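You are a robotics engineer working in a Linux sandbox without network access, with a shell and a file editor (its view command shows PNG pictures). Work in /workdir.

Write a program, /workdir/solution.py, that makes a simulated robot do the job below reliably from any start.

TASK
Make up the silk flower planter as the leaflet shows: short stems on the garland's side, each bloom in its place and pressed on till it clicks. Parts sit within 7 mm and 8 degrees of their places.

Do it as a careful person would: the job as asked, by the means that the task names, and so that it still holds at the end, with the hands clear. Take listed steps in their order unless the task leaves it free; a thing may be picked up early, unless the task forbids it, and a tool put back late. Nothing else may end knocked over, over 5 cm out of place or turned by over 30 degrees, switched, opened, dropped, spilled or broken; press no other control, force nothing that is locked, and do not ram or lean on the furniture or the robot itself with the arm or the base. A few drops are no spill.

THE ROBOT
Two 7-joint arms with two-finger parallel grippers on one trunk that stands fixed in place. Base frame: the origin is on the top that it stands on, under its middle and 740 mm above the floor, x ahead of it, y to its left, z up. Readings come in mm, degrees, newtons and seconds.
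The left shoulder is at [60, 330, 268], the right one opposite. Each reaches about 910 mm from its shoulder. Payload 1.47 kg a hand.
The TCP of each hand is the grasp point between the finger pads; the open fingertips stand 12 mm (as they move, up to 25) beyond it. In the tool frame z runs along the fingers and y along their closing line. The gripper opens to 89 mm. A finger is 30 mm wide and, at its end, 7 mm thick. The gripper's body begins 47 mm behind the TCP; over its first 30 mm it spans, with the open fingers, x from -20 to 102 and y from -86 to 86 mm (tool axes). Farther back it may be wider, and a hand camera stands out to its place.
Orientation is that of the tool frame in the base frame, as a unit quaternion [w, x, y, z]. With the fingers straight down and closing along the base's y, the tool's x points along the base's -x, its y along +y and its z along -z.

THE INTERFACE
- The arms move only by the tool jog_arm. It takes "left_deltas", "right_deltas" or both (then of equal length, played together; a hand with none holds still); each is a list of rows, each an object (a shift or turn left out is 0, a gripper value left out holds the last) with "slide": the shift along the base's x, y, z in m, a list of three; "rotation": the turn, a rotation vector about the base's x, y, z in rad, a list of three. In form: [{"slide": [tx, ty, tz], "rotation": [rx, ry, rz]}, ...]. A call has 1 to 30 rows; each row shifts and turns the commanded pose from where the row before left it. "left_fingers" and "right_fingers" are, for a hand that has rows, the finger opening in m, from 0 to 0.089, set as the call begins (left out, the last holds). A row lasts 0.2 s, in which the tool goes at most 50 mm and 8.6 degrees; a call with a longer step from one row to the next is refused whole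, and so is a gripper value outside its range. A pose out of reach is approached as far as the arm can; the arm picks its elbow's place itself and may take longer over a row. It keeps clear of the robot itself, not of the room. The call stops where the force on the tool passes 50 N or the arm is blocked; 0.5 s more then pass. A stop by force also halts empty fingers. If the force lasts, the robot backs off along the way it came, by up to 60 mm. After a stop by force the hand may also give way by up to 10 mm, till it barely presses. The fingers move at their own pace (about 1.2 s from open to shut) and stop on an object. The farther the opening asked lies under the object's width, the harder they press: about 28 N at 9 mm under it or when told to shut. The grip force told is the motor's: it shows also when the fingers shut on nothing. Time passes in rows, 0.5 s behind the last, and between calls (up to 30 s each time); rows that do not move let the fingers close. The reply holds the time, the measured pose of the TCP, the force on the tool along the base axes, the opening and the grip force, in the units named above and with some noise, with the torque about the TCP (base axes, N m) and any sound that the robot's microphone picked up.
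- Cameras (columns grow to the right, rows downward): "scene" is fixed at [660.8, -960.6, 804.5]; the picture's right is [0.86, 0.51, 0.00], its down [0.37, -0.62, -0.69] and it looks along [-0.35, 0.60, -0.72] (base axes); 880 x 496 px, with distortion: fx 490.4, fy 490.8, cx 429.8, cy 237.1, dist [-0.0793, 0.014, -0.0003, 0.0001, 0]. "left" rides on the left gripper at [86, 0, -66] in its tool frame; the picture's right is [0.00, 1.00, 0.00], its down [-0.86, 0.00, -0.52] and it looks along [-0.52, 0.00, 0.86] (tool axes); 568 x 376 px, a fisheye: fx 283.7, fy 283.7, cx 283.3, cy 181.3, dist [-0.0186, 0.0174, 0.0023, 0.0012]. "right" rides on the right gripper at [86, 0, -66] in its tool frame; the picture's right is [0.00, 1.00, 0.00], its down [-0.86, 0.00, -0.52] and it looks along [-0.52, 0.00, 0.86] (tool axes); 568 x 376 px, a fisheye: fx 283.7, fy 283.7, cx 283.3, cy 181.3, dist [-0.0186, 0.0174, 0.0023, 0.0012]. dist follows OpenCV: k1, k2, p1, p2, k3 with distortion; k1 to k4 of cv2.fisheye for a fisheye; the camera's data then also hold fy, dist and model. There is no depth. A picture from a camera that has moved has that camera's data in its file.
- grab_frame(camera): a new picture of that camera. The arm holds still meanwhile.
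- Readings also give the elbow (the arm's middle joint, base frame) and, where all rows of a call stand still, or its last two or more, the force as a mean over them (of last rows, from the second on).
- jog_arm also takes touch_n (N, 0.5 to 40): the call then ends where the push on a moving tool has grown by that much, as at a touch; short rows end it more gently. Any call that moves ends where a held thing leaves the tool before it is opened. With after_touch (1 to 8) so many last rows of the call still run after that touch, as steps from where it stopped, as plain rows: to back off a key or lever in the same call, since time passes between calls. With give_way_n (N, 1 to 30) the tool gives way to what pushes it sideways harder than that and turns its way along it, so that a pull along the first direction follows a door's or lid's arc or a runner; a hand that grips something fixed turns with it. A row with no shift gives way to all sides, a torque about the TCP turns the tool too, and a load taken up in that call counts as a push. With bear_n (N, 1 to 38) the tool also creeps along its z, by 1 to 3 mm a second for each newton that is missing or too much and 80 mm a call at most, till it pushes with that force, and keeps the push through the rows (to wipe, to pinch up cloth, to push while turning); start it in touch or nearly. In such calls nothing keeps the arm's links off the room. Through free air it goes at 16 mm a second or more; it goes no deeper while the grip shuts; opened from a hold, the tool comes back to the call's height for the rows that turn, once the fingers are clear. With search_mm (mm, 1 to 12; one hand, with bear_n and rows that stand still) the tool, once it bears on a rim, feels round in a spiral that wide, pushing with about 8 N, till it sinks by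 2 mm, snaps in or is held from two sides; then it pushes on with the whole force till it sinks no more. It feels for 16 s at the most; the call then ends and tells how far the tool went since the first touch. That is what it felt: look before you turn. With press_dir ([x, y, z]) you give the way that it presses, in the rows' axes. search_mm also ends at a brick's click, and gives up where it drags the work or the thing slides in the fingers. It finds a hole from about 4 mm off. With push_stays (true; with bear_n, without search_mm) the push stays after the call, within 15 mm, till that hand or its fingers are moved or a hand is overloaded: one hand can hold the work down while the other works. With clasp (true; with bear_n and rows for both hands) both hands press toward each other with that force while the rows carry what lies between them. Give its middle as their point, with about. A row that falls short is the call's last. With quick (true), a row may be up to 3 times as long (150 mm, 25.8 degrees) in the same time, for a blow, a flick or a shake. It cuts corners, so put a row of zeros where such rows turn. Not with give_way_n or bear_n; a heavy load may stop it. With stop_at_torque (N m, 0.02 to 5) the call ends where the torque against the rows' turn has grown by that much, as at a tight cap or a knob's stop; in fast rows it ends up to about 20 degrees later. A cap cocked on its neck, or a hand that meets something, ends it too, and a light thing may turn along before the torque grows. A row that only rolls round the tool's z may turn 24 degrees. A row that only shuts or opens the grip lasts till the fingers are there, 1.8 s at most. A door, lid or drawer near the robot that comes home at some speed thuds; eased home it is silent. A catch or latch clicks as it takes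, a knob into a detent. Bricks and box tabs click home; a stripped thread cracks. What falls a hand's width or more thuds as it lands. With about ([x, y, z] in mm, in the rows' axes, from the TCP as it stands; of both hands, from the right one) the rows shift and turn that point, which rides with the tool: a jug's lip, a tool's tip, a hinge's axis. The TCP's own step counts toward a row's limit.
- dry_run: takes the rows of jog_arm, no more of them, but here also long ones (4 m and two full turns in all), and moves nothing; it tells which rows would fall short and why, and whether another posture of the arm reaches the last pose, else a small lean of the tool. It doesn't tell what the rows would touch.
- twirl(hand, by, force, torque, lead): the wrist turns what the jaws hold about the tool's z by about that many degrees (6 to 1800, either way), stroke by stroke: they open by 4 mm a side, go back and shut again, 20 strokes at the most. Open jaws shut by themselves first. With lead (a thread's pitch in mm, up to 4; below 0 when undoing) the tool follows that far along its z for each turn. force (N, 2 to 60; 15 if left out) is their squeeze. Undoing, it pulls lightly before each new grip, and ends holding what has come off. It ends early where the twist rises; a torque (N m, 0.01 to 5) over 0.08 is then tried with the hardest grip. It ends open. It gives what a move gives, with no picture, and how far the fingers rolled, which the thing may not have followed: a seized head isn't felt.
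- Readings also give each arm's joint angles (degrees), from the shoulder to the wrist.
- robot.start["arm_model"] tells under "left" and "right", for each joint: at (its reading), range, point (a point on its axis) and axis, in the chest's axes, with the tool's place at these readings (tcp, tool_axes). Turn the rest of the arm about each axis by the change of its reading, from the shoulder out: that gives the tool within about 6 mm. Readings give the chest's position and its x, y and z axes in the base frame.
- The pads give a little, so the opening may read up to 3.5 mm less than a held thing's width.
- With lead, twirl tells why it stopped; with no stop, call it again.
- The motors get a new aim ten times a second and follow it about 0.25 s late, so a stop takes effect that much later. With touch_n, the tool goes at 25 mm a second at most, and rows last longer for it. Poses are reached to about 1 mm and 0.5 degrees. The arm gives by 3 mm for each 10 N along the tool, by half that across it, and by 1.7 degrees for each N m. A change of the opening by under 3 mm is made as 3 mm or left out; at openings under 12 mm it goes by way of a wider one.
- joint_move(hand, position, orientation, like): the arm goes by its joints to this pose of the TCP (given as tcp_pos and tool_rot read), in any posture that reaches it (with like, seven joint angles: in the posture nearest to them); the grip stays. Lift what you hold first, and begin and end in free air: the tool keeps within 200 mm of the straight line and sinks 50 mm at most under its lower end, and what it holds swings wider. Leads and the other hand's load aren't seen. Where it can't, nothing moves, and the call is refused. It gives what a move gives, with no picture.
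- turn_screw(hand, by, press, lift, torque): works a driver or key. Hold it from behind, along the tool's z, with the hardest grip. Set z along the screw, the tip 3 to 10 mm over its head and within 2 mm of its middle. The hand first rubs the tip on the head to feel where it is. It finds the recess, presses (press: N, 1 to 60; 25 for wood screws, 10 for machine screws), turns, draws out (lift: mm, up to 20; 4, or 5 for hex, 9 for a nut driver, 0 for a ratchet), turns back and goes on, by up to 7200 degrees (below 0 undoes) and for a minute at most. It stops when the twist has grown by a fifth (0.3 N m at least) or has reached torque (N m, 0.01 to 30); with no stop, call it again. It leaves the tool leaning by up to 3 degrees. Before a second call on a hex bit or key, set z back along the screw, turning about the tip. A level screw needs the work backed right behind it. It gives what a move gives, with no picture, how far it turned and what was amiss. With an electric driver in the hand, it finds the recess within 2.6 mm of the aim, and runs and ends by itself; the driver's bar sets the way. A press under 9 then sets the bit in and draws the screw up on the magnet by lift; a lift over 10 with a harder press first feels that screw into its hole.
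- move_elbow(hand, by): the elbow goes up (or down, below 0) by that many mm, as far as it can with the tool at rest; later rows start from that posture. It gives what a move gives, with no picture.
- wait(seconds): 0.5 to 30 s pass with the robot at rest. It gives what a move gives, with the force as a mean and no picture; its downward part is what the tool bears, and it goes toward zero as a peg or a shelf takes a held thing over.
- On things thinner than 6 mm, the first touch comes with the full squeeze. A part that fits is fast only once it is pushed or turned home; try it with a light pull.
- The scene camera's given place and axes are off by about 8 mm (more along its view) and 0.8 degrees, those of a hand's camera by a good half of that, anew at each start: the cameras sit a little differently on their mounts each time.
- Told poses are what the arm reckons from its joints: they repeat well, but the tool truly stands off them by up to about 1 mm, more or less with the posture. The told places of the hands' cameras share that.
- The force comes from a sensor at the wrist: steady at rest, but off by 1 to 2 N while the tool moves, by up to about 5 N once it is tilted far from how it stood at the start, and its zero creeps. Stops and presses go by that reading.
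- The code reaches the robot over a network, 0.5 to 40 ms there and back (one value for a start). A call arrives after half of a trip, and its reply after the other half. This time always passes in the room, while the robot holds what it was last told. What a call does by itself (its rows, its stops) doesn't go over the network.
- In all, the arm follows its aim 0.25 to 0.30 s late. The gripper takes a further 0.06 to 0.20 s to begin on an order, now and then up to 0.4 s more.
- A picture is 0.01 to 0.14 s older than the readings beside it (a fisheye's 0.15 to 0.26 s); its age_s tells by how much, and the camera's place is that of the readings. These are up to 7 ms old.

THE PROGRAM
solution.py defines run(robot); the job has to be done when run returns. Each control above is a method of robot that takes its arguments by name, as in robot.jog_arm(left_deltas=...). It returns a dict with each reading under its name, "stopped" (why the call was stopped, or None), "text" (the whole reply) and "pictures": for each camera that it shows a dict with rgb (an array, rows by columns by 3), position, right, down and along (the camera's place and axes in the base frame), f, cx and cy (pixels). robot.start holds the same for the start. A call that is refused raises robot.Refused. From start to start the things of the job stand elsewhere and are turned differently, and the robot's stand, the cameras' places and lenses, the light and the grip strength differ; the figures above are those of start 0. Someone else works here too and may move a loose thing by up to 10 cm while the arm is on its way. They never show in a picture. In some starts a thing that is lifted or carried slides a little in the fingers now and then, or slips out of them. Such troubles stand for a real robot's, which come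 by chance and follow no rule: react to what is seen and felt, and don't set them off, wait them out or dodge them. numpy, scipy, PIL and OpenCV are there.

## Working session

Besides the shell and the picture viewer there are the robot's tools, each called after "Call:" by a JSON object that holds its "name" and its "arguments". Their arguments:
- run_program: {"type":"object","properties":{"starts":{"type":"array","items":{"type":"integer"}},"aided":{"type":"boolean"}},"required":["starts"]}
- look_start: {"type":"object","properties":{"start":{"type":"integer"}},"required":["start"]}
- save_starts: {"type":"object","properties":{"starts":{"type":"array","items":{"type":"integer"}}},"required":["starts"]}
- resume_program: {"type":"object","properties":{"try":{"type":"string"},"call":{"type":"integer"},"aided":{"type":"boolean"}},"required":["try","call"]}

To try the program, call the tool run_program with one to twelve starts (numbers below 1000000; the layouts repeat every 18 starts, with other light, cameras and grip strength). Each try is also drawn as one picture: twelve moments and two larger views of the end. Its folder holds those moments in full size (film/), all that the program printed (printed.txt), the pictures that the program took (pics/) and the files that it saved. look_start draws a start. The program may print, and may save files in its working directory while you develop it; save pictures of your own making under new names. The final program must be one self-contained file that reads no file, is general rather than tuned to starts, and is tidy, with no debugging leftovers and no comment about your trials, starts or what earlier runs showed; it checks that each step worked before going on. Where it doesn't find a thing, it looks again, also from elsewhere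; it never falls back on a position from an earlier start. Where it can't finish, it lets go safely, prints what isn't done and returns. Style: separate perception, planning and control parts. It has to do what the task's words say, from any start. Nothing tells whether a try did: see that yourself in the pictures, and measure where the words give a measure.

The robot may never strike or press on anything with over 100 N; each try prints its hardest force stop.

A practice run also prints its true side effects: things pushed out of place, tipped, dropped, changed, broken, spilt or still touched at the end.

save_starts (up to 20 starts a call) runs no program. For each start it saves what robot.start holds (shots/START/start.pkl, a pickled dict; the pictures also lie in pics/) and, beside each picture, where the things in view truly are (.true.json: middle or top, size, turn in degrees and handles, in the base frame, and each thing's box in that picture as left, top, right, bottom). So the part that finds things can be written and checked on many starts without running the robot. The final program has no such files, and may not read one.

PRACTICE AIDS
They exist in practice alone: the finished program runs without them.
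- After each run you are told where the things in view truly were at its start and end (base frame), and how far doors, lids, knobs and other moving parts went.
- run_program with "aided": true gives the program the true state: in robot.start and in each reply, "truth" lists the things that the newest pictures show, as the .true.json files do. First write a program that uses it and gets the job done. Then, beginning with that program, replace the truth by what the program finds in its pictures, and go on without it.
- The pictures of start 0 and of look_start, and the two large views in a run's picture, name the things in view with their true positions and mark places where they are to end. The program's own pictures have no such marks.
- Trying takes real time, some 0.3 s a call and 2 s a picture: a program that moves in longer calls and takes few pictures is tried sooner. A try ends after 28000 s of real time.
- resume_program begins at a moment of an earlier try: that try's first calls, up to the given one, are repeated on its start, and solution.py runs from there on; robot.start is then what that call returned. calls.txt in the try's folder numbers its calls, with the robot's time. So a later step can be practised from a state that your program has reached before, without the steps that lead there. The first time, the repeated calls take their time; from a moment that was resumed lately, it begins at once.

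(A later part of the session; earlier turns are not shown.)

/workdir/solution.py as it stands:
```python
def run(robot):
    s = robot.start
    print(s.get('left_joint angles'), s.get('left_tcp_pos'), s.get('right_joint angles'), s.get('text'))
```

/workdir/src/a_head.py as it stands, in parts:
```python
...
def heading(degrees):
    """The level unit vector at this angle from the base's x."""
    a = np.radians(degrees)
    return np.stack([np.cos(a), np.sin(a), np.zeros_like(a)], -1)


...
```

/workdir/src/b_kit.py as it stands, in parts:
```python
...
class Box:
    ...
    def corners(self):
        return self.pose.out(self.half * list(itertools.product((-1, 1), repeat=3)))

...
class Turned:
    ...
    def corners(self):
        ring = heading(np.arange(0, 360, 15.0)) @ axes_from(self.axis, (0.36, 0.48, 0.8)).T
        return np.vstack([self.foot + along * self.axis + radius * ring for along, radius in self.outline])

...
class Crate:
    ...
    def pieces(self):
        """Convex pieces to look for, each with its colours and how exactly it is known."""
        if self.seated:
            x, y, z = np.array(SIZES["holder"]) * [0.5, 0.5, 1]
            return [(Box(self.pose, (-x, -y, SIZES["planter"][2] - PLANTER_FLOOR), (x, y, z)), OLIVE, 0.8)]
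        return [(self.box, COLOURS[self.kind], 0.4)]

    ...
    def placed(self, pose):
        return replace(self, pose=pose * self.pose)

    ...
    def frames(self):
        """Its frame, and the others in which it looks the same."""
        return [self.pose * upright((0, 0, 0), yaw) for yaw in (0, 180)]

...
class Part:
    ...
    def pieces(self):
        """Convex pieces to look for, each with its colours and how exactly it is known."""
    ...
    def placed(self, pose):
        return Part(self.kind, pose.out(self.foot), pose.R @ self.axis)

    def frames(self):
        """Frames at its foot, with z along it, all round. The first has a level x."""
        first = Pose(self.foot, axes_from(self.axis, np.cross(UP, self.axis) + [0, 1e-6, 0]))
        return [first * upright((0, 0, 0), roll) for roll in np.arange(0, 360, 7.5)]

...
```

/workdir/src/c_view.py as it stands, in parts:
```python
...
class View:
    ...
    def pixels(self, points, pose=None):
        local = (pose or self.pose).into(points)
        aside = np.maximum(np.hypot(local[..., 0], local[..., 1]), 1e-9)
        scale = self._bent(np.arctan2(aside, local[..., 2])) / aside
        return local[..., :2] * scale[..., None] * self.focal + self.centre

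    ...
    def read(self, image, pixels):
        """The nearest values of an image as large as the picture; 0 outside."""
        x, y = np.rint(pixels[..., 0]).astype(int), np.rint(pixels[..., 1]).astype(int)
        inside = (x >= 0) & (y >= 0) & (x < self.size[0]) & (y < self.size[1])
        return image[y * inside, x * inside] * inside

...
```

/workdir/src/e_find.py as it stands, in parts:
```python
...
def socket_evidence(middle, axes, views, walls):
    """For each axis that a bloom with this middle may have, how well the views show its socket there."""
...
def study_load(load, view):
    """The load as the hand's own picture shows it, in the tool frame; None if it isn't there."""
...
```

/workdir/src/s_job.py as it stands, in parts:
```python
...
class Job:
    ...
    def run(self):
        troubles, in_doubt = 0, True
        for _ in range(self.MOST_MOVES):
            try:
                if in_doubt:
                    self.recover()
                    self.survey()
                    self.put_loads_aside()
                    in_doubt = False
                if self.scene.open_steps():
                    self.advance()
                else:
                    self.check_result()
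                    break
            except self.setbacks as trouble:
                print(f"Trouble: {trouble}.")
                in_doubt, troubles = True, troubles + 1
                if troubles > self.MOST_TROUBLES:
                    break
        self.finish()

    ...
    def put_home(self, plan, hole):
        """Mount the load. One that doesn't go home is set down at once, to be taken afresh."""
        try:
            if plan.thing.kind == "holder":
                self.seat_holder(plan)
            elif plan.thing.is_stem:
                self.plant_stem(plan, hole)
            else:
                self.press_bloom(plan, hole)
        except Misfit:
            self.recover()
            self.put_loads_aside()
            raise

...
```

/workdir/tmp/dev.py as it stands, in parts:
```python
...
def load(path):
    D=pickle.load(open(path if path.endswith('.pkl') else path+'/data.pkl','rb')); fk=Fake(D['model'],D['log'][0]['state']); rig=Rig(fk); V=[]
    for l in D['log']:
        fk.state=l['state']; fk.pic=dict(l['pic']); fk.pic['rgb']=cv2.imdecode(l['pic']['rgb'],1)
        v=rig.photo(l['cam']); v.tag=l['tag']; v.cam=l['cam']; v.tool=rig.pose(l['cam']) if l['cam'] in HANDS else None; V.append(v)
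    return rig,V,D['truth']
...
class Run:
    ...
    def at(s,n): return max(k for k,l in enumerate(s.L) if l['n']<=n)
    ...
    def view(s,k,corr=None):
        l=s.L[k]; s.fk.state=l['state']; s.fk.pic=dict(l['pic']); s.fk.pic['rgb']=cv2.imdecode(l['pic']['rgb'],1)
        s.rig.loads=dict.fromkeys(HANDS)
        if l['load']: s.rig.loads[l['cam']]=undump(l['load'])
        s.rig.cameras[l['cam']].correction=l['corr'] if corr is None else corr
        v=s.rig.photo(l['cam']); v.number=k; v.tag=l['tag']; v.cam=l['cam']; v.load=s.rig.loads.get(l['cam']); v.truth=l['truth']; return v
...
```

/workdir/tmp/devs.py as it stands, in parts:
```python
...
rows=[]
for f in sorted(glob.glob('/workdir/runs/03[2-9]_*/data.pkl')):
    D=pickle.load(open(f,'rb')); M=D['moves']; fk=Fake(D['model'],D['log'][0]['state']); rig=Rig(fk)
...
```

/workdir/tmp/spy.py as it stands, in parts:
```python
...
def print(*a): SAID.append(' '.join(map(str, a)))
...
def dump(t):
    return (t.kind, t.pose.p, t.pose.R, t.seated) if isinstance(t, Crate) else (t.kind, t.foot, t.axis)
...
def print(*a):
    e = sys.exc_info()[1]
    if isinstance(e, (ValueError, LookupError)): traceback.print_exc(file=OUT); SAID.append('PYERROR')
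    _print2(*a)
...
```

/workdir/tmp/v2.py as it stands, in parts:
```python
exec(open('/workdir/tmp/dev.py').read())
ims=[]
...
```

View /workdir/tmp/a.png

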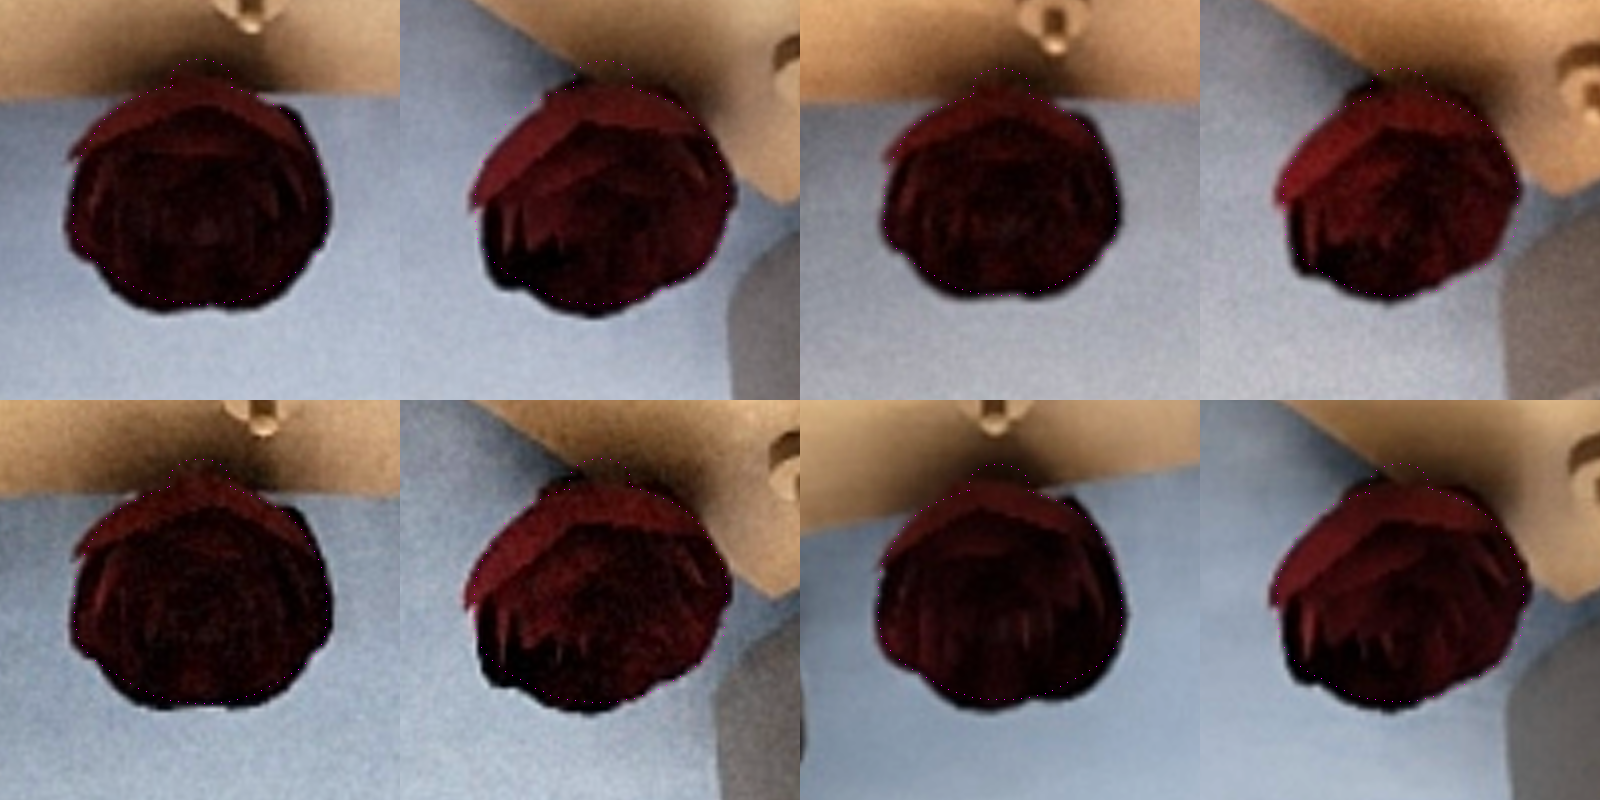

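```bash
cd /workdir; cat > tmp/v3.py <<'E'
exec(open('/workdir/tmp/dev.py').read())
from multiprocessing import Pool
def one(f):
    nm=f.split('/')[-2]; R=Run(nm); out=[]; log=open(f.replace('data.pkl','log.txt')).read()
    for k,l in enumerate(R.L):
        if l['load'] and l['load'][0] in BLOOMS and l['tag'] in('press_bloom','bring','put_loads_aside'):
            if l['tag']=='press_bloom' and R.L[k+1]['tag']=='press_bloom': continue
            v=R.view(k); b=v.bare(); seen=study_load(v.load,v) or v.load
            out.append(dict(run=nm,n=l['n'],k=k,tag=l['tag'],load=dump_(v.load),seen=dump_(seen)))
            p=seen.placed(v.tool); pr=p.at(np.array([1.5,3,4.5]))[:,None]+3*heading(np.arange(0,360,45.))@p.frames()[0].R.T
            pr=pr.reshape(-1,3); px=b.pixels(pr); hull=cv2.convexHull(b.pixels(p.pieces()[0][0].corners()).astype(np.float32))
            bare=np.array([cv2.pointPolygonTest(hull,tuple(map(float,x)),True)<0 for x in px]); c=b.read(b.classes,px)
            out[-1].update(bare=bare.sum(),yes=((c&(GREEN|OLIVE)>0)&bare).sum(),no=((c&(GREEN|OLIVE)==0)&(c>0)&bare).sum(),ev=socket_evidence(p.middle,p.axis[None],[b],())[0])
    return out
def dump_(p): return (p.kind,p.foot,p.axis)
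fs=sorted(glob.glob('/workdir/runs/03[2-9]_*/data.pkl'))
with Pool(os.cpu_count()) as P: out=sum(P.map(one,fs),[])
pickle.dump(out,open('/workdir/tmp/loads.pkl','wb'))
sl=lambda d: np.degrees(np.arctan2(-d[2][0],-d[2][2]))
print(len(out))
for lo,hi in ((-90,0),(0,17),(17,26),(26,34),(34,41),(41,50),(50,180)):
    o=[x for x in out if lo<=sl(x['seen'])<hi]
    if o: print(lo,hi,len(o),'ev',np.percentile([x['ev'] for x in o],[0,5,50]),'yes',np.percentile([x['yes'] for x in o],[0,5,50]))
for x in out:
    if x['ev']<0.6 or x['yes']<12 or sl(x['seen'])<17: print(x['run'],x['n'],x['tag'],x['load'][0],'slant %.0f -> %.0f'%(sl(x['load']),sl(x['seen'])),'skew %.2f'%x['seen'][2][1],x['bare'],x['yes'],x['no'],round(x['ev'],2))
E
nproc; time OMP_NUM_THREADS=1 python3 tmp/v3.py 2>&1 | tail -70
```

```text
2
033_start60 485 press_bloom red slant 30 -> 31 skew 0.01 24 24 0 0.54
033_start61 555 press_bloom purple slant 22 -> 22 skew -0.02 21 19 2 0.5
033_start61 559 bring purple slant 22 -> 22 skew -0.01 19 19 0 0.41
033_start61 605 press_bloom yellow slant 12 -> 12 skew -0.02 8 8 0 0.29
033_start61 610 bring yellow slant 12 -> 11 skew -0.03 8 8 0 0.16
033_start63 592 bring white slant 30 -> 30 skew 0.00 24 24 0 0.54
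033_start63 687 press_bloom red slant 30 -> 30 skew 0.00 24 24 0 0.32
033_start63 771 bring yellow slant 31 -> 32 skew -0.01 24 24 0 0.45
033_start64 670 press_bloom yellow slant 12 -> 12 skew -0.02 8 7 1 0.16
033_start64 675 bring yellow slant 12 -> 12 skew -0.02 8 4 4 0.16
033_start65 389 press_bloom red slant 12 -> 12 skew 0.01 7 5 2 -0.14
033_start65 393 bring red slant 12 -> 11 skew 0.01 7 3 4 0.25
033_start66 590 press_bloom yellow slant 12 -> 13 skew -0.07 8 6 2 0.16
033_start66 594 bring yellow slant 12 -> 12 skew 0.00 8 5 3 0.16
033_start69 496 press_bloom red slant 30 -> 31 skew -0.01 24 24 0 0.54
033_start69 627 press_bloom yellow slant 22 -> 22 skew -0.02 21 21 0 0.41
033_start70 374 press_bloom red slant 12 -> 11 skew 0.03 10 2 8 -0.14
033_start70 378 bring red slant 11 -> 9 skew 0.02 6 2 4 0.04
033_start71 457 bring red slant 30 -> 31 skew 0.01 24 24 0 0.54
033_start71 534 bring red slant 31 -> 31 skew -0.01 24 24 0 0.54
033_start71 630 press_bloom purple slant 30 -> 30 skew -0.04 24 24 0 0.41
034_start67 191 press_bloom red slant 30 -> 31 skew -0.01 24 24 0 0.54
036_start70 760 press_bloom red slant 12 -> 12 skew -0.03 12 0 12 -0.35
036_start70 764 bring red slant 12 -> 11 skew -0.01 10 2 8 -0.26
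036_start81 553 bring red slant 116 -> 116 skew -0.01 0 0 0 0.88
036_start82 515 press_bloom red slant 30 -> 31 skew 0.01 24 24 0 0.54
036_start82 612 bring purple slant 31 -> 31 skew -0.01 24 24 0 0.45
036_start82 655 press_bloom yellow slant 12 -> 10 skew -0.02 7 7 0 0.5
036_start82 661 bring yellow slant 11 -> 11 skew -0.02 8 8 0 0.38
037_start84 497 press_bloom white slant 30 -> 30 skew -0.03 24 24 0 0.54
037_start84 676 bring yellow slant 31 -> 32 skew 0.01 24 24 0 0.54
037_start85 605 press_bloom white slant 30 -> 31 skew -0.00 24 24 0 0.54
037_start85 609 bring white slant 31 -> 31 skew 0.00 24 24 0 0.54
037_start85 786 press_bloom purple slant 22 -> 22 skew -0.02 21 19 2 0.5
037_start85 791 bring purple slant 22 -> 23 skew -0.02 21 21 0 0.41
037_start85 841 press_bloom yellow slant 30 -> 30 skew -0.02 24 24 0 0.54
037_start86 590 bring red slant 31 -> 31 skew -0.02 24 24 0 0.54
037_start86 665 press_bloom purple slant 30 -> 30 skew -0.02 24 24 0 0.54
037_start86 670 bring purple slant 30 -> 31 skew 0.00 24 24 0 0.45
037_start87 593 bring yellow slant 23 -> 23 skew -0.02 21 19 2 0.41
037_start88 381 press_bloom red slant 12 -> 12 skew -0.00 7 0 7 -0.35
037_start88 385 bring red slant 12 -> 11 skew 0.00 6 0 6 -0.18
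037_start88 646 bring purple slant 31 -> 31 skew 0.01 24 24 0 0.45
037_start88 688 press_bloom yellow slant 12 -> 11 skew -0.00 7 6 1 0.16
037_start88 692 bring yellow slant 11 -> 12 skew -0.02 6 6 0 0.16
037_start89 720 press_bloom red slant 30 -> 31 skew 0.00 24 24 0 0.54
037_start89 724 bring red slant 31 -> 32 skew -0.00 24 24 0 0.45
037_start89 822 press_bloom purple slant 22 -> 22 skew -0.01 22 22 0 0.5
037_start89 872 press_bloom yellow slant 12 -> 11 skew -0.01 6 5 1 0.08
037_start89 878 bring yellow slant 11 -> 11 skew -0.03 6 5 1 0.16
037_start90 473 press_bloom red slant 30 -> 30 skew -0.00 24 24 0 0.54
037_start90 477 bring red slant 31 -> 31 skew -0.00 24 24 0 0.54
037_start90 557 press_bloom purple slant 12 -> 11 skew 0.01 6 2 4 -0.14
037_start90 562 bring purple slant 11 -> 11 skew 0.02 6 3 3 -0.05
037_start90 607 press_bloom yellow slant 12 -> 11 skew -0.02 4 1 3 -0.35
037_start90 619 bring yellow slant 12 -> 12 skew -0.01 5 3 2 0.04
037_start91 582 press_bloom yellow slant 30 -> 32 skew -0.02 24 24 0 0.54
037_start91 587 bring yellow slant 32 -> 32 skew -0.01 24 24 0 0.45
037_start91 668 press_bloom yellow slant 30 -> 32 skew -0.00 24 24 0 0.45
037_start92 620 press_bloom purple slant 22 -> 22 skew 0.00 21 21 0 0.5
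037_start94 618 press_bloom yellow slant 22 -> 22 skew -0.02 22 22 0 0.5
037_start95 460 bring red slant -141 -> -139 skew -0.03 24 24 0 0.88
037_start95 631 press_bloom red slant 30 -> 31 skew -0.00 24 24 0 0.54
037_start95 635 bring red slant 31 -> 31 skew 0.01 24 24 0 0.54
039_start106 498 press_bloom red slant 12 -> -11 skew 0.01 0 0 0 0.0
039_start106 502 bring red slant 11 -> 11 skew -0.03 6 0 6 -0.18
039_start106 505 put_loads_aside red slant -11 -> -10 skew 0.01 0 0 0 0.0
039_start106 510 bring red slant -10 -> -10 skew 0.03 0 0 0 0.0
039_start106 1346 press_bloom yellow slant 12 -> 12 skew -0.02 7 5 2 0.16
039_start106 1350 bring yellow slant 11 -> 12 skew -0.01 6 3 3 -0.05
real	0m56.909s
user	1m36.354s
sys	0m1.209s
```

```bash
cd /workdir; grep -n "stock\|TROUBLE" runs/039_start106/log.txt | sed 's/planter\[.*board[^ ]*//; s/long[^ ]* //g; s/short[^ ]* //g' | cut -c1-230; cat src/c_view.py | sed -n 1,192p
```

```text
3:[ 48   59s c 15] stock 13 views; unseen ['white'] | holder[396,186,31] leaflet[599,48,132]  red[167,226,27] red[81,80,29] yellow[216,126,37] yellow[187,-60,28] purple[297,39,28]
5:[ 66   92s c 35] stock 18 views; unseen ['white'] | holder[396,186,31] leaflet[599,48,132]  red[167,226,27] red[81,80,29] yellow[216,126,37] yellow[187,-60,28] purple[297,39,28]
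6:[ 96  149s c 53] stock 25 views; unseen ['white'] | holder[396,186,31] leaflet[599,48,132]  red[167,226,27] red[80,80,28] yellow[216,126,37] yellow[187,-60,27] purple[297,39,27]
8:[128  208s c 69] stock 31 views; unseen ['white'] | holder[396,186,31] leaflet[600,48,132]  red[167,226,27] red[80,80,28] yellow[216,126,37] yellow[187,-60,28] purple[297,39,27]
129:[502  785s c116] TROUBLE the red bloom has shifted in the hand ['run', 'advance', 'put_home', 'press_bloom', 'aim']
132:[553  851s c125] stock 10 views; unseen ['white'] | holder[338,268,39] leaflet[599,49,132]  red[116,-160,28] yellow[216,126,37] yellow[187,-60,28] purple[297,39,28] red[394,302,221]
134:[574  886s c136] stock 15 views; unseen ['white'] | holder[338,268,39] leaflet[600,48,132]  red[116,-160,27] yellow[216,126,37] yellow[187,-60,27] purple[297,38,27] red[394,302,221]
135:[602  932s c151] stock 22 views; unseen ['white'] | holder[338,268,39] leaflet[600,48,132]  red[116,-160,26] yellow[216,126,37] yellow[186,-60,27] purple[297,39,27] red[394,302,221]
136:[631  980s c167] stock 28 views; unseen ['white'] | holder[338,268,39] leaflet[600,48,132]  red[116,-160,27] yellow[216,126,37] yellow[187,-60,27] purple[297,38,27] red[394,302,221]
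137:[631  980s c167] TROUBLE not found: white ['_run_code', '<module>', 'run', 'run', 'survey']
138:[669 1038s c179] stock 10 views; unseen ['white'] | holder[338,268,39] leaflet[599,49,132]  red[116,-160,28] yellow[187,-59,29] yellow[216,126,37] purple[297,39,27] red[394,302,221]
139:[694 1081s c198] stock 15 views; unseen ['white'] | holder[338,268,39] leaflet[600,48,132]  red[116,-161,27] yellow[216,126,37] yellow[187,-60,28] purple[297,39,27] red[394,302,221]
140:[723 1137s c216] stock 22 views; unseen ['white'] | holder[338,268,39] leaflet[600,48,132]  red[116,-160,27] yellow[216,126,37] yellow[187,-60,28] purple[297,39,27] red[394,302,221]
141:[753 1192s c231] stock 28 views; unseen ['white'] | holder[338,268,39] leaflet[601,48,132]  red[116,-160,26] yellow[216,126,37] yellow[187,-60,27] purple[297,39,27] red[394,302,221]
142:[753 1192s c231] TROUBLE not found: white ['_run_code', '<module>', 'run', 'run', 'survey']
143:[790 1246s c244] stock 10 views; unseen ['white'] | holder[338,268,39] leaflet[599,49,132]  red[116,-160,28] yellow[216,126,37] yellow[187,-60,30] purple[297,39,29] red[394,302,221]
148:[817 1293s c260] stock 15 views; unseen ['white'] | holder[338,268,39] leaflet[600,49,132]  red[116,-161,26] yellow[216,126,36] yellow[186,-60,27] purple[297,38,27] red[394,302,221]
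149:[847 1344s c273] stock 22 views; unseen ['white'] | holder[338,268,39] leaflet[600,49,132]  red[116,-160,26] yellow[216,126,36] yellow[186,-60,27] purple[297,38,27] red[394,302,221]
150:[877 1396s c288] stock 28 views; unseen ['white'] | holder[338,268,39] leaflet[600,48,132]  red[116,-160,26] yellow[216,126,37] yellow[187,-60,27] purple[297,38,27] red[394,302,221]
151:[877 1396s c288] TROUBLE not found: white ['_run_code', '<module>', 'run', 'run', 'survey']
152:[917 1452s c300] stock 10 views; unseen ['white'] | holder[338,268,39] leaflet[599,49,132]  red[116,-160,28] yellow[216,126,37] yellow[187,-60,29] purple[297,39,28] red[394,302,221]
153:[934 1479s c313] stock 15 views; unseen ['white'] | holder[338,268,39] leaflet[599,49,132]  red[116,-161,27] yellow[215,126,36] yellow[186,-61,27] purple[296,38,27] red[394,302,221]
154:[961 1523s c326] stock 22 views; unseen ['white'] | holder[338,268,39] leaflet[599,49,132]  red[115,-160,26] yellow[216,126,36] yellow[186,-60,26] purple[296,39,26] red[394,302,221]
155:[988 1567s c340] stock 28 views; unseen ['white'] | holder[338,268,39] leaflet[600,49,132]  red[116,-161,26] yellow[216,126,36] yellow[186,-61,26] purple[297,38,26] red[394,302,221]
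156:[988 1567s c340] TROUBLE not found: white ['_run_code', '<module>', 'run', 'run', 'survey']
157:[1028 1629s c351] stock 10 views; unseen ['white'] | holder[338,268,39] leaflet[599,49,132]  red[116,-160,28] yellow[216,126,38] yellow[187,-60,29] purple[297,39,28] red[394,302,221]
158:[1048 1666s c368] stock 15 views; unseen ['white'] | holder[338,268,39] leaflet[599,49,132]  red[116,-161,27] yellow[186,-61,28] yellow[216,126,37] purple[297,38,27] red[394,302,221]
159:[1081 1722s c386] stock 22 views; unseen ['white'] | holder[338,268,39] leaflet[599,48,132]  red[116,-160,27] yellow[216,126,37] yellow[186,-60,27] purple[296,38,27] red[394,302,221]
160:[1112 1784s c403] stock 28 views; unseen ['white'] | holder[338,268,39] leaflet[600,48,132]  red[116,-160,27] yellow[216,125,37] yellow[186,-61,28] purple[297,38,27] red[394,302,221]
161:[1112 1784s c403] TROUBLE not found: white ['_run_code', '<module>', 'run', 'run', 'survey']
162:[1154 1849s c416] stock 10 views; unseen [] | holder[338,268,39] leaflet[600,48,132]  red[116,-159,28] white[114,148,28] yellow[216,126,38] yellow[187,-60,29] purple[297,39,29] red[394,302,221]
# ======================================================================================
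# Perception
# ======================================================================================

class Camera:
    """What is learnt about a camera: its place on the tool, how it sits off that, and how the table looks to it."""
    DOUBT = np.array([4, 4, 8, 0.5, 0.5, 0.5])

    def __init__(self):
        self.mount = None
        self.correction = np.zeros(6)
        self.table_tints = []
        self.views = weakref.WeakSet()

    @property
    def plausible(self):
        return np.all(np.abs(self.correction) < 3.5 * self.DOUBT)

    def correct(self, correction):
        self.correction = correction
        for view in self.views:
            view.renew()


def tints(rgb):
    """Lightness, blueness and greenness on a logarithmic scale."""
    r, g, b = np.moveaxis(np.log(rgb + 6), -1, 0)
    return np.stack([g, b - r, g - (r + b) / 2], -1)


def table_tint(tint):
    """The tint of the table: the commonest one among the bluest pixels."""
    lit = tint[tint[:, 0] > np.percentile(tint[:, 0], 90) - 1.0]
    usual = np.median(lit[lit[:, 1] > np.percentile(lit[:, 1], 92) - 0.1], 0)
    for _ in range(3):
        usual = np.median(lit[np.abs(lit[:, 1] - usual[1]) < 0.09], 0)
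    return usual


def colour_classes(tint, near_robot):
    """The class of each pixel, from its tint less the table's."""
    light, blue, green = np.moveaxis(tint, -1, 0)
    rules = [((green > 0.15) & (green > -0.85 * blue), GREEN), ((green > 0.15) & (green > -0.42 * blue), OLIVE),
             ((green < -0.18) & (blue < green), RED), (green < -0.18, PURPLE),
             ((blue < -0.75) & (green > 0.33 + 0.17 * np.maximum(blue, -1.3)), YELLOW),
             (light < np.where(near_robot, -1.1, -1.8), 0),
             (blue < -0.57 + 0.35 * np.clip(light, -0.3, 0.35), WOOD), (blue < -0.15, WHITE)]
    return np.select(*zip(*rules), TABLE).astype(np.uint8)


def with_stems(classes, ground_classes, contrast):
    """Stems blur into their ground: thin lines count as green if they are olive, or darker and greener than it."""
    broad = cv2.morphologyEx((classes == OLIVE).astype(np.uint8), cv2.MORPH_OPEN, np.ones((7, 7)))
    olive = (classes == OLIVE) & (cv2.dilate(broad, np.ones((3, 3))) == 0)
    dark = (contrast[..., 0] < -0.25) & (contrast[..., 2] > 0.06) & (ground_classes & BACKGROUND > 0)
    return np.where(olive | dark & (classes & (BACKGROUND | YELLOW) > 0), GREEN, classes).astype(np.uint8)


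class View:
    """One picture with its camera and the spheres that stand for the robot and its load, which are blanked out.

    A hand's picture also has the pose of its tool and the spheres of its gripper."""

    def __init__(self, picture, camera, robot_spheres, tool=None, gripper=None):
        self.rgb = np.asarray(picture["rgb"], np.float32)
        self.size = np.array(self.rgb.shape[1::-1])
        self.focal = np.array([picture["f"], picture.get("fy", picture["f"])])
        self.centre = np.array([picture["cx"], picture["cy"]])
        self.lens = np.array([*picture.get("dist", ()), 0, 0, 0, 0, 0], float)
        self.fisheye = picture.get("model") == "fisheye"
        axes = np.column_stack([picture["right"], picture["down"], picture["along"]])
        self.told = Pose(picture["position"], Rotation.from_matrix(axes).as_matrix())
        if tool is not None:
            camera.mount = tool.into(self.told.p) if camera.mount is None else camera.mount
            self.told = Pose(tool.out(camera.mount), self.told.R)
        self.camera, self.robot_spheres, self.tool, self.gripper = camera, robot_spheres, tool, gripper
        smooth = cv2.GaussianBlur(self.rgb, (0, 0), 0.7)
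        self.tint, self.ground_tint = tints(smooth), tints(cv2.morphologyEx(smooth, cv2.MORPH_CLOSE, np.ones((9, 9))))
        camera.views.add(self)
        self.renew()

    def renew(self):
        """Take in what is now known about the camera."""
        self.pose = self.told.nudged(self.camera.correction)
        self.hidden = self.covered(self.robot_spheres) | (self.rgb.max(-1) < 3)
        if len(self.camera.table_tints) < 7:
            self.camera.table_tints.append(table_tint(self.tint[~self.hidden][::9]))
        usual = np.percentile(self.camera.table_tints, 60, axis=0)
        near_robot = cv2.dilate(self.hidden.astype(np.uint8), np.ones((41, 41))) > 0
        classes = [colour_classes(tint - usual.astype(np.float32), near_robot)
                   for tint in (self.tint, self.ground_tint)]
        self.classes = with_stems(*classes, self.tint - self.ground_tint) * ~self.hidden

    def bare(self):
        """The same picture for what is at the fingers, where nothing but the gripper can be in the way."""
        view = copy.copy(self)
        view.robot_spheres = self.gripper
        view.renew()
        return view

    def _bent(self, angle):
        """The distance from the picture's middle, in focal lengths, of rays at this angle to the camera's axis."""
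        k = self.lens
        if self.fisheye:
            return angle * np.polyval([k[3], k[2], k[1], k[0], 1], np.minimum(angle, 1.4) ** 2)
        slope = np.tan(np.minimum(angle, 1.3))
        return slope * np.polyval([k[4], k[1], k[0], 1], np.minimum(slope, 1.5) ** 2)

    def pixels(self, points, pose=None):
        local = (pose or self.pose).into(points)
        aside = np.maximum(np.hypot(local[..., 0], local[..., 1]), 1e-9)
        scale = self._bent(np.arctan2(aside, local[..., 2])) / aside
        return local[..., :2] * scale[..., None] * self.focal + self.centre

    def on_level(self, pixels, height, pose=None):
        """Where the rays of these pixels meet a level plane."""
        pose = pose or self.pose
        flat = (np.asarray(pixels, float) - self.centre) / self.focal
        angles = np.linspace(0, 1.3, 400)
        angle = np.interp(norm(flat), self._bent(angles), angles)[..., None]
        rays = np.concatenate([unit(flat) * np.sin(angle), np.cos(angle)], -1) @ pose.R.T
        return pose.p + rays * ((height - pose.p[2]) / np.minimum(rays[..., 2], -1e-3))[..., None]

    def read(self, image, pixels):
        """The nearest values of an image as large as the picture; 0 outside."""
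        x, y = np.rint(pixels[..., 0]).astype(int), np.rint(pixels[..., 1]).astype(int)
        inside = (x >= 0) & (y >= 0) & (x < self.size[0]) & (y < self.size[1])
        return image[y * inside, x * inside] * inside

    def colours(self, pixels):
        """Colours between the pixels, for a table of places."""
        return cv2.remap(self.rgb, pixels.astype(np.float32), None, cv2.INTER_LINEAR)

    def covered(self, spheres):
        """The pixels that these spheres hide."""
        offsets, radii = spheres[:, :3] - self.pose.p, spheres[:, 3]
        distances = norm(offsets)
        ahead = (distances > radii + 12) & (offsets @ self.pose.R[:, 2] > 0.1 * distances)
        offsets, radii = offsets[ahead], radii[ahead] / np.sqrt(1 - (radii / distances)[ahead] ** 2)
        across = unit(np.cross(offsets, self.pose.R[:, 0]))
        sides = np.stack([across, np.cross(unit(offsets), across)], 1) * radii[:, None, None]
        rims = self.pixels(self.pose.p + offsets[:, None] + heading(np.arange(0, 360, 30.0))[:, :2] @ sides)
        mask = np.zeros(self.rgb.shape[:2], np.uint8)
        for rim in np.rint(np.clip(rims, -3000, 3000)).astype(np.int32):
            cv2.fillConvexPoly(mask, rim, 1)
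        return mask > 0

    def behind(self, points, walls):
        """Which points lie behind one of the boxes."""
        reach = 1 - 1.5 / norm(points - self.pose.p)
        return np.any([wall.crossed(self.pose.p, points) < reach for wall in walls] + [reach > 1], 0)


@dataclass
class Table:
    """The frame has its x along the wall and its y toward it. The top spans low to high; the wall is at high y."""
    frame: Pose
    low: np.ndarray
    high: np.ndarray

    def holds(self, points, margin=0.0):
        local = self.frame.into(points)[..., :2]
        return np.all((local > self.low + margin) & (local < self.high - margin), -1)

    def wall(self, doubt=45.0):
        return Box(self.frame, (-2000, self.high[1] - doubt, -300), (2000, 2000, 1500))

    def points(self, step, heights=(0.0,)):
        return self.frame.out(grid(*(np.arange(low, high, step) for low, high in zip(self.low, self.high)), heights))


def find_table(view):
    """The table's top, from the straight edges of its colour. The wall stands at the nearer edge ahead."""
    blue = cv2.morphologyEx((view.classes == TABLE).astype(np.uint8), cv2.MORPH_OPEN, np.ones((7, 7)))
    patches = [c[:, 0] for c in cv2.findContours(blue, cv2.RETR_EXTERNAL, cv2.CHAIN_APPROX_NONE)[0]
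               if cv2.contourArea(c) > 1500]
    if not patches:
        raise Trouble("the table is not in the picture")
    pixels = np.vstack(patches)
    points = view.on_level(pixels, 0.0)
    true_edge = np.all((pixels > 3) & (pixels < view.size - 4), 1)
    yaws = np.arange(0, 360, 0.5)
    reach = points @ heading(yaws).T
    extent = np.percentile(reach, 98, axis=0)
    support = (np.abs(reach[true_edge] - extent) < 10).sum(0)
    sides = np.argmax(support.reshape(4, -1).sum(0)) + np.arange(4) * len(yaws) // 4
    wall = min((k for k in sides if heading(yaws[k])[0] > 0.3), key=lambda k: extent[k])
    frame = upright((0, 0, 0), yaws[wall] - 90)
    low, high = np.percentile(frame.into(points)[:, :2], [1, 99], axis=0)
    return Table(frame, low, np.array([high[0], extent[wall]]))
```

```bash
cd /workdir; ls; wc -l src/*.py; cat build.sh; ./build.sh src/*.py; wc -l solution.py; ls tries 2>/dev/null | tail -20
```

```text
__pycache__
build.sh
pics
runs
shots
solution.py
src
src_bak1
src_bak10
src_bak2
src_bak3
src_bak4
src_bak5
src_bak6
src_bak7
src_bak8
src_bak9
start0
tmp
   130 src/a_head.py
   286 src/b_kit.py
   192 src/c_view.py
   302 src/d_fit.py
   249 src/e_find.py
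   206 src/f_scene.py
    71 src/k_kin.py
    48 src/l_body.py
   106 src/m_world.py
   126 src/n_route.py
    96 src/o_look.py
   454 src/p_grasp.py
   154 src/r_rig.py
   526 src/s_job.py
  2946 total
#!/bin/bash
cd /workdir; cat "$@" > solution.py; python3 -m py_compile solution.py
2946 solution.py
```

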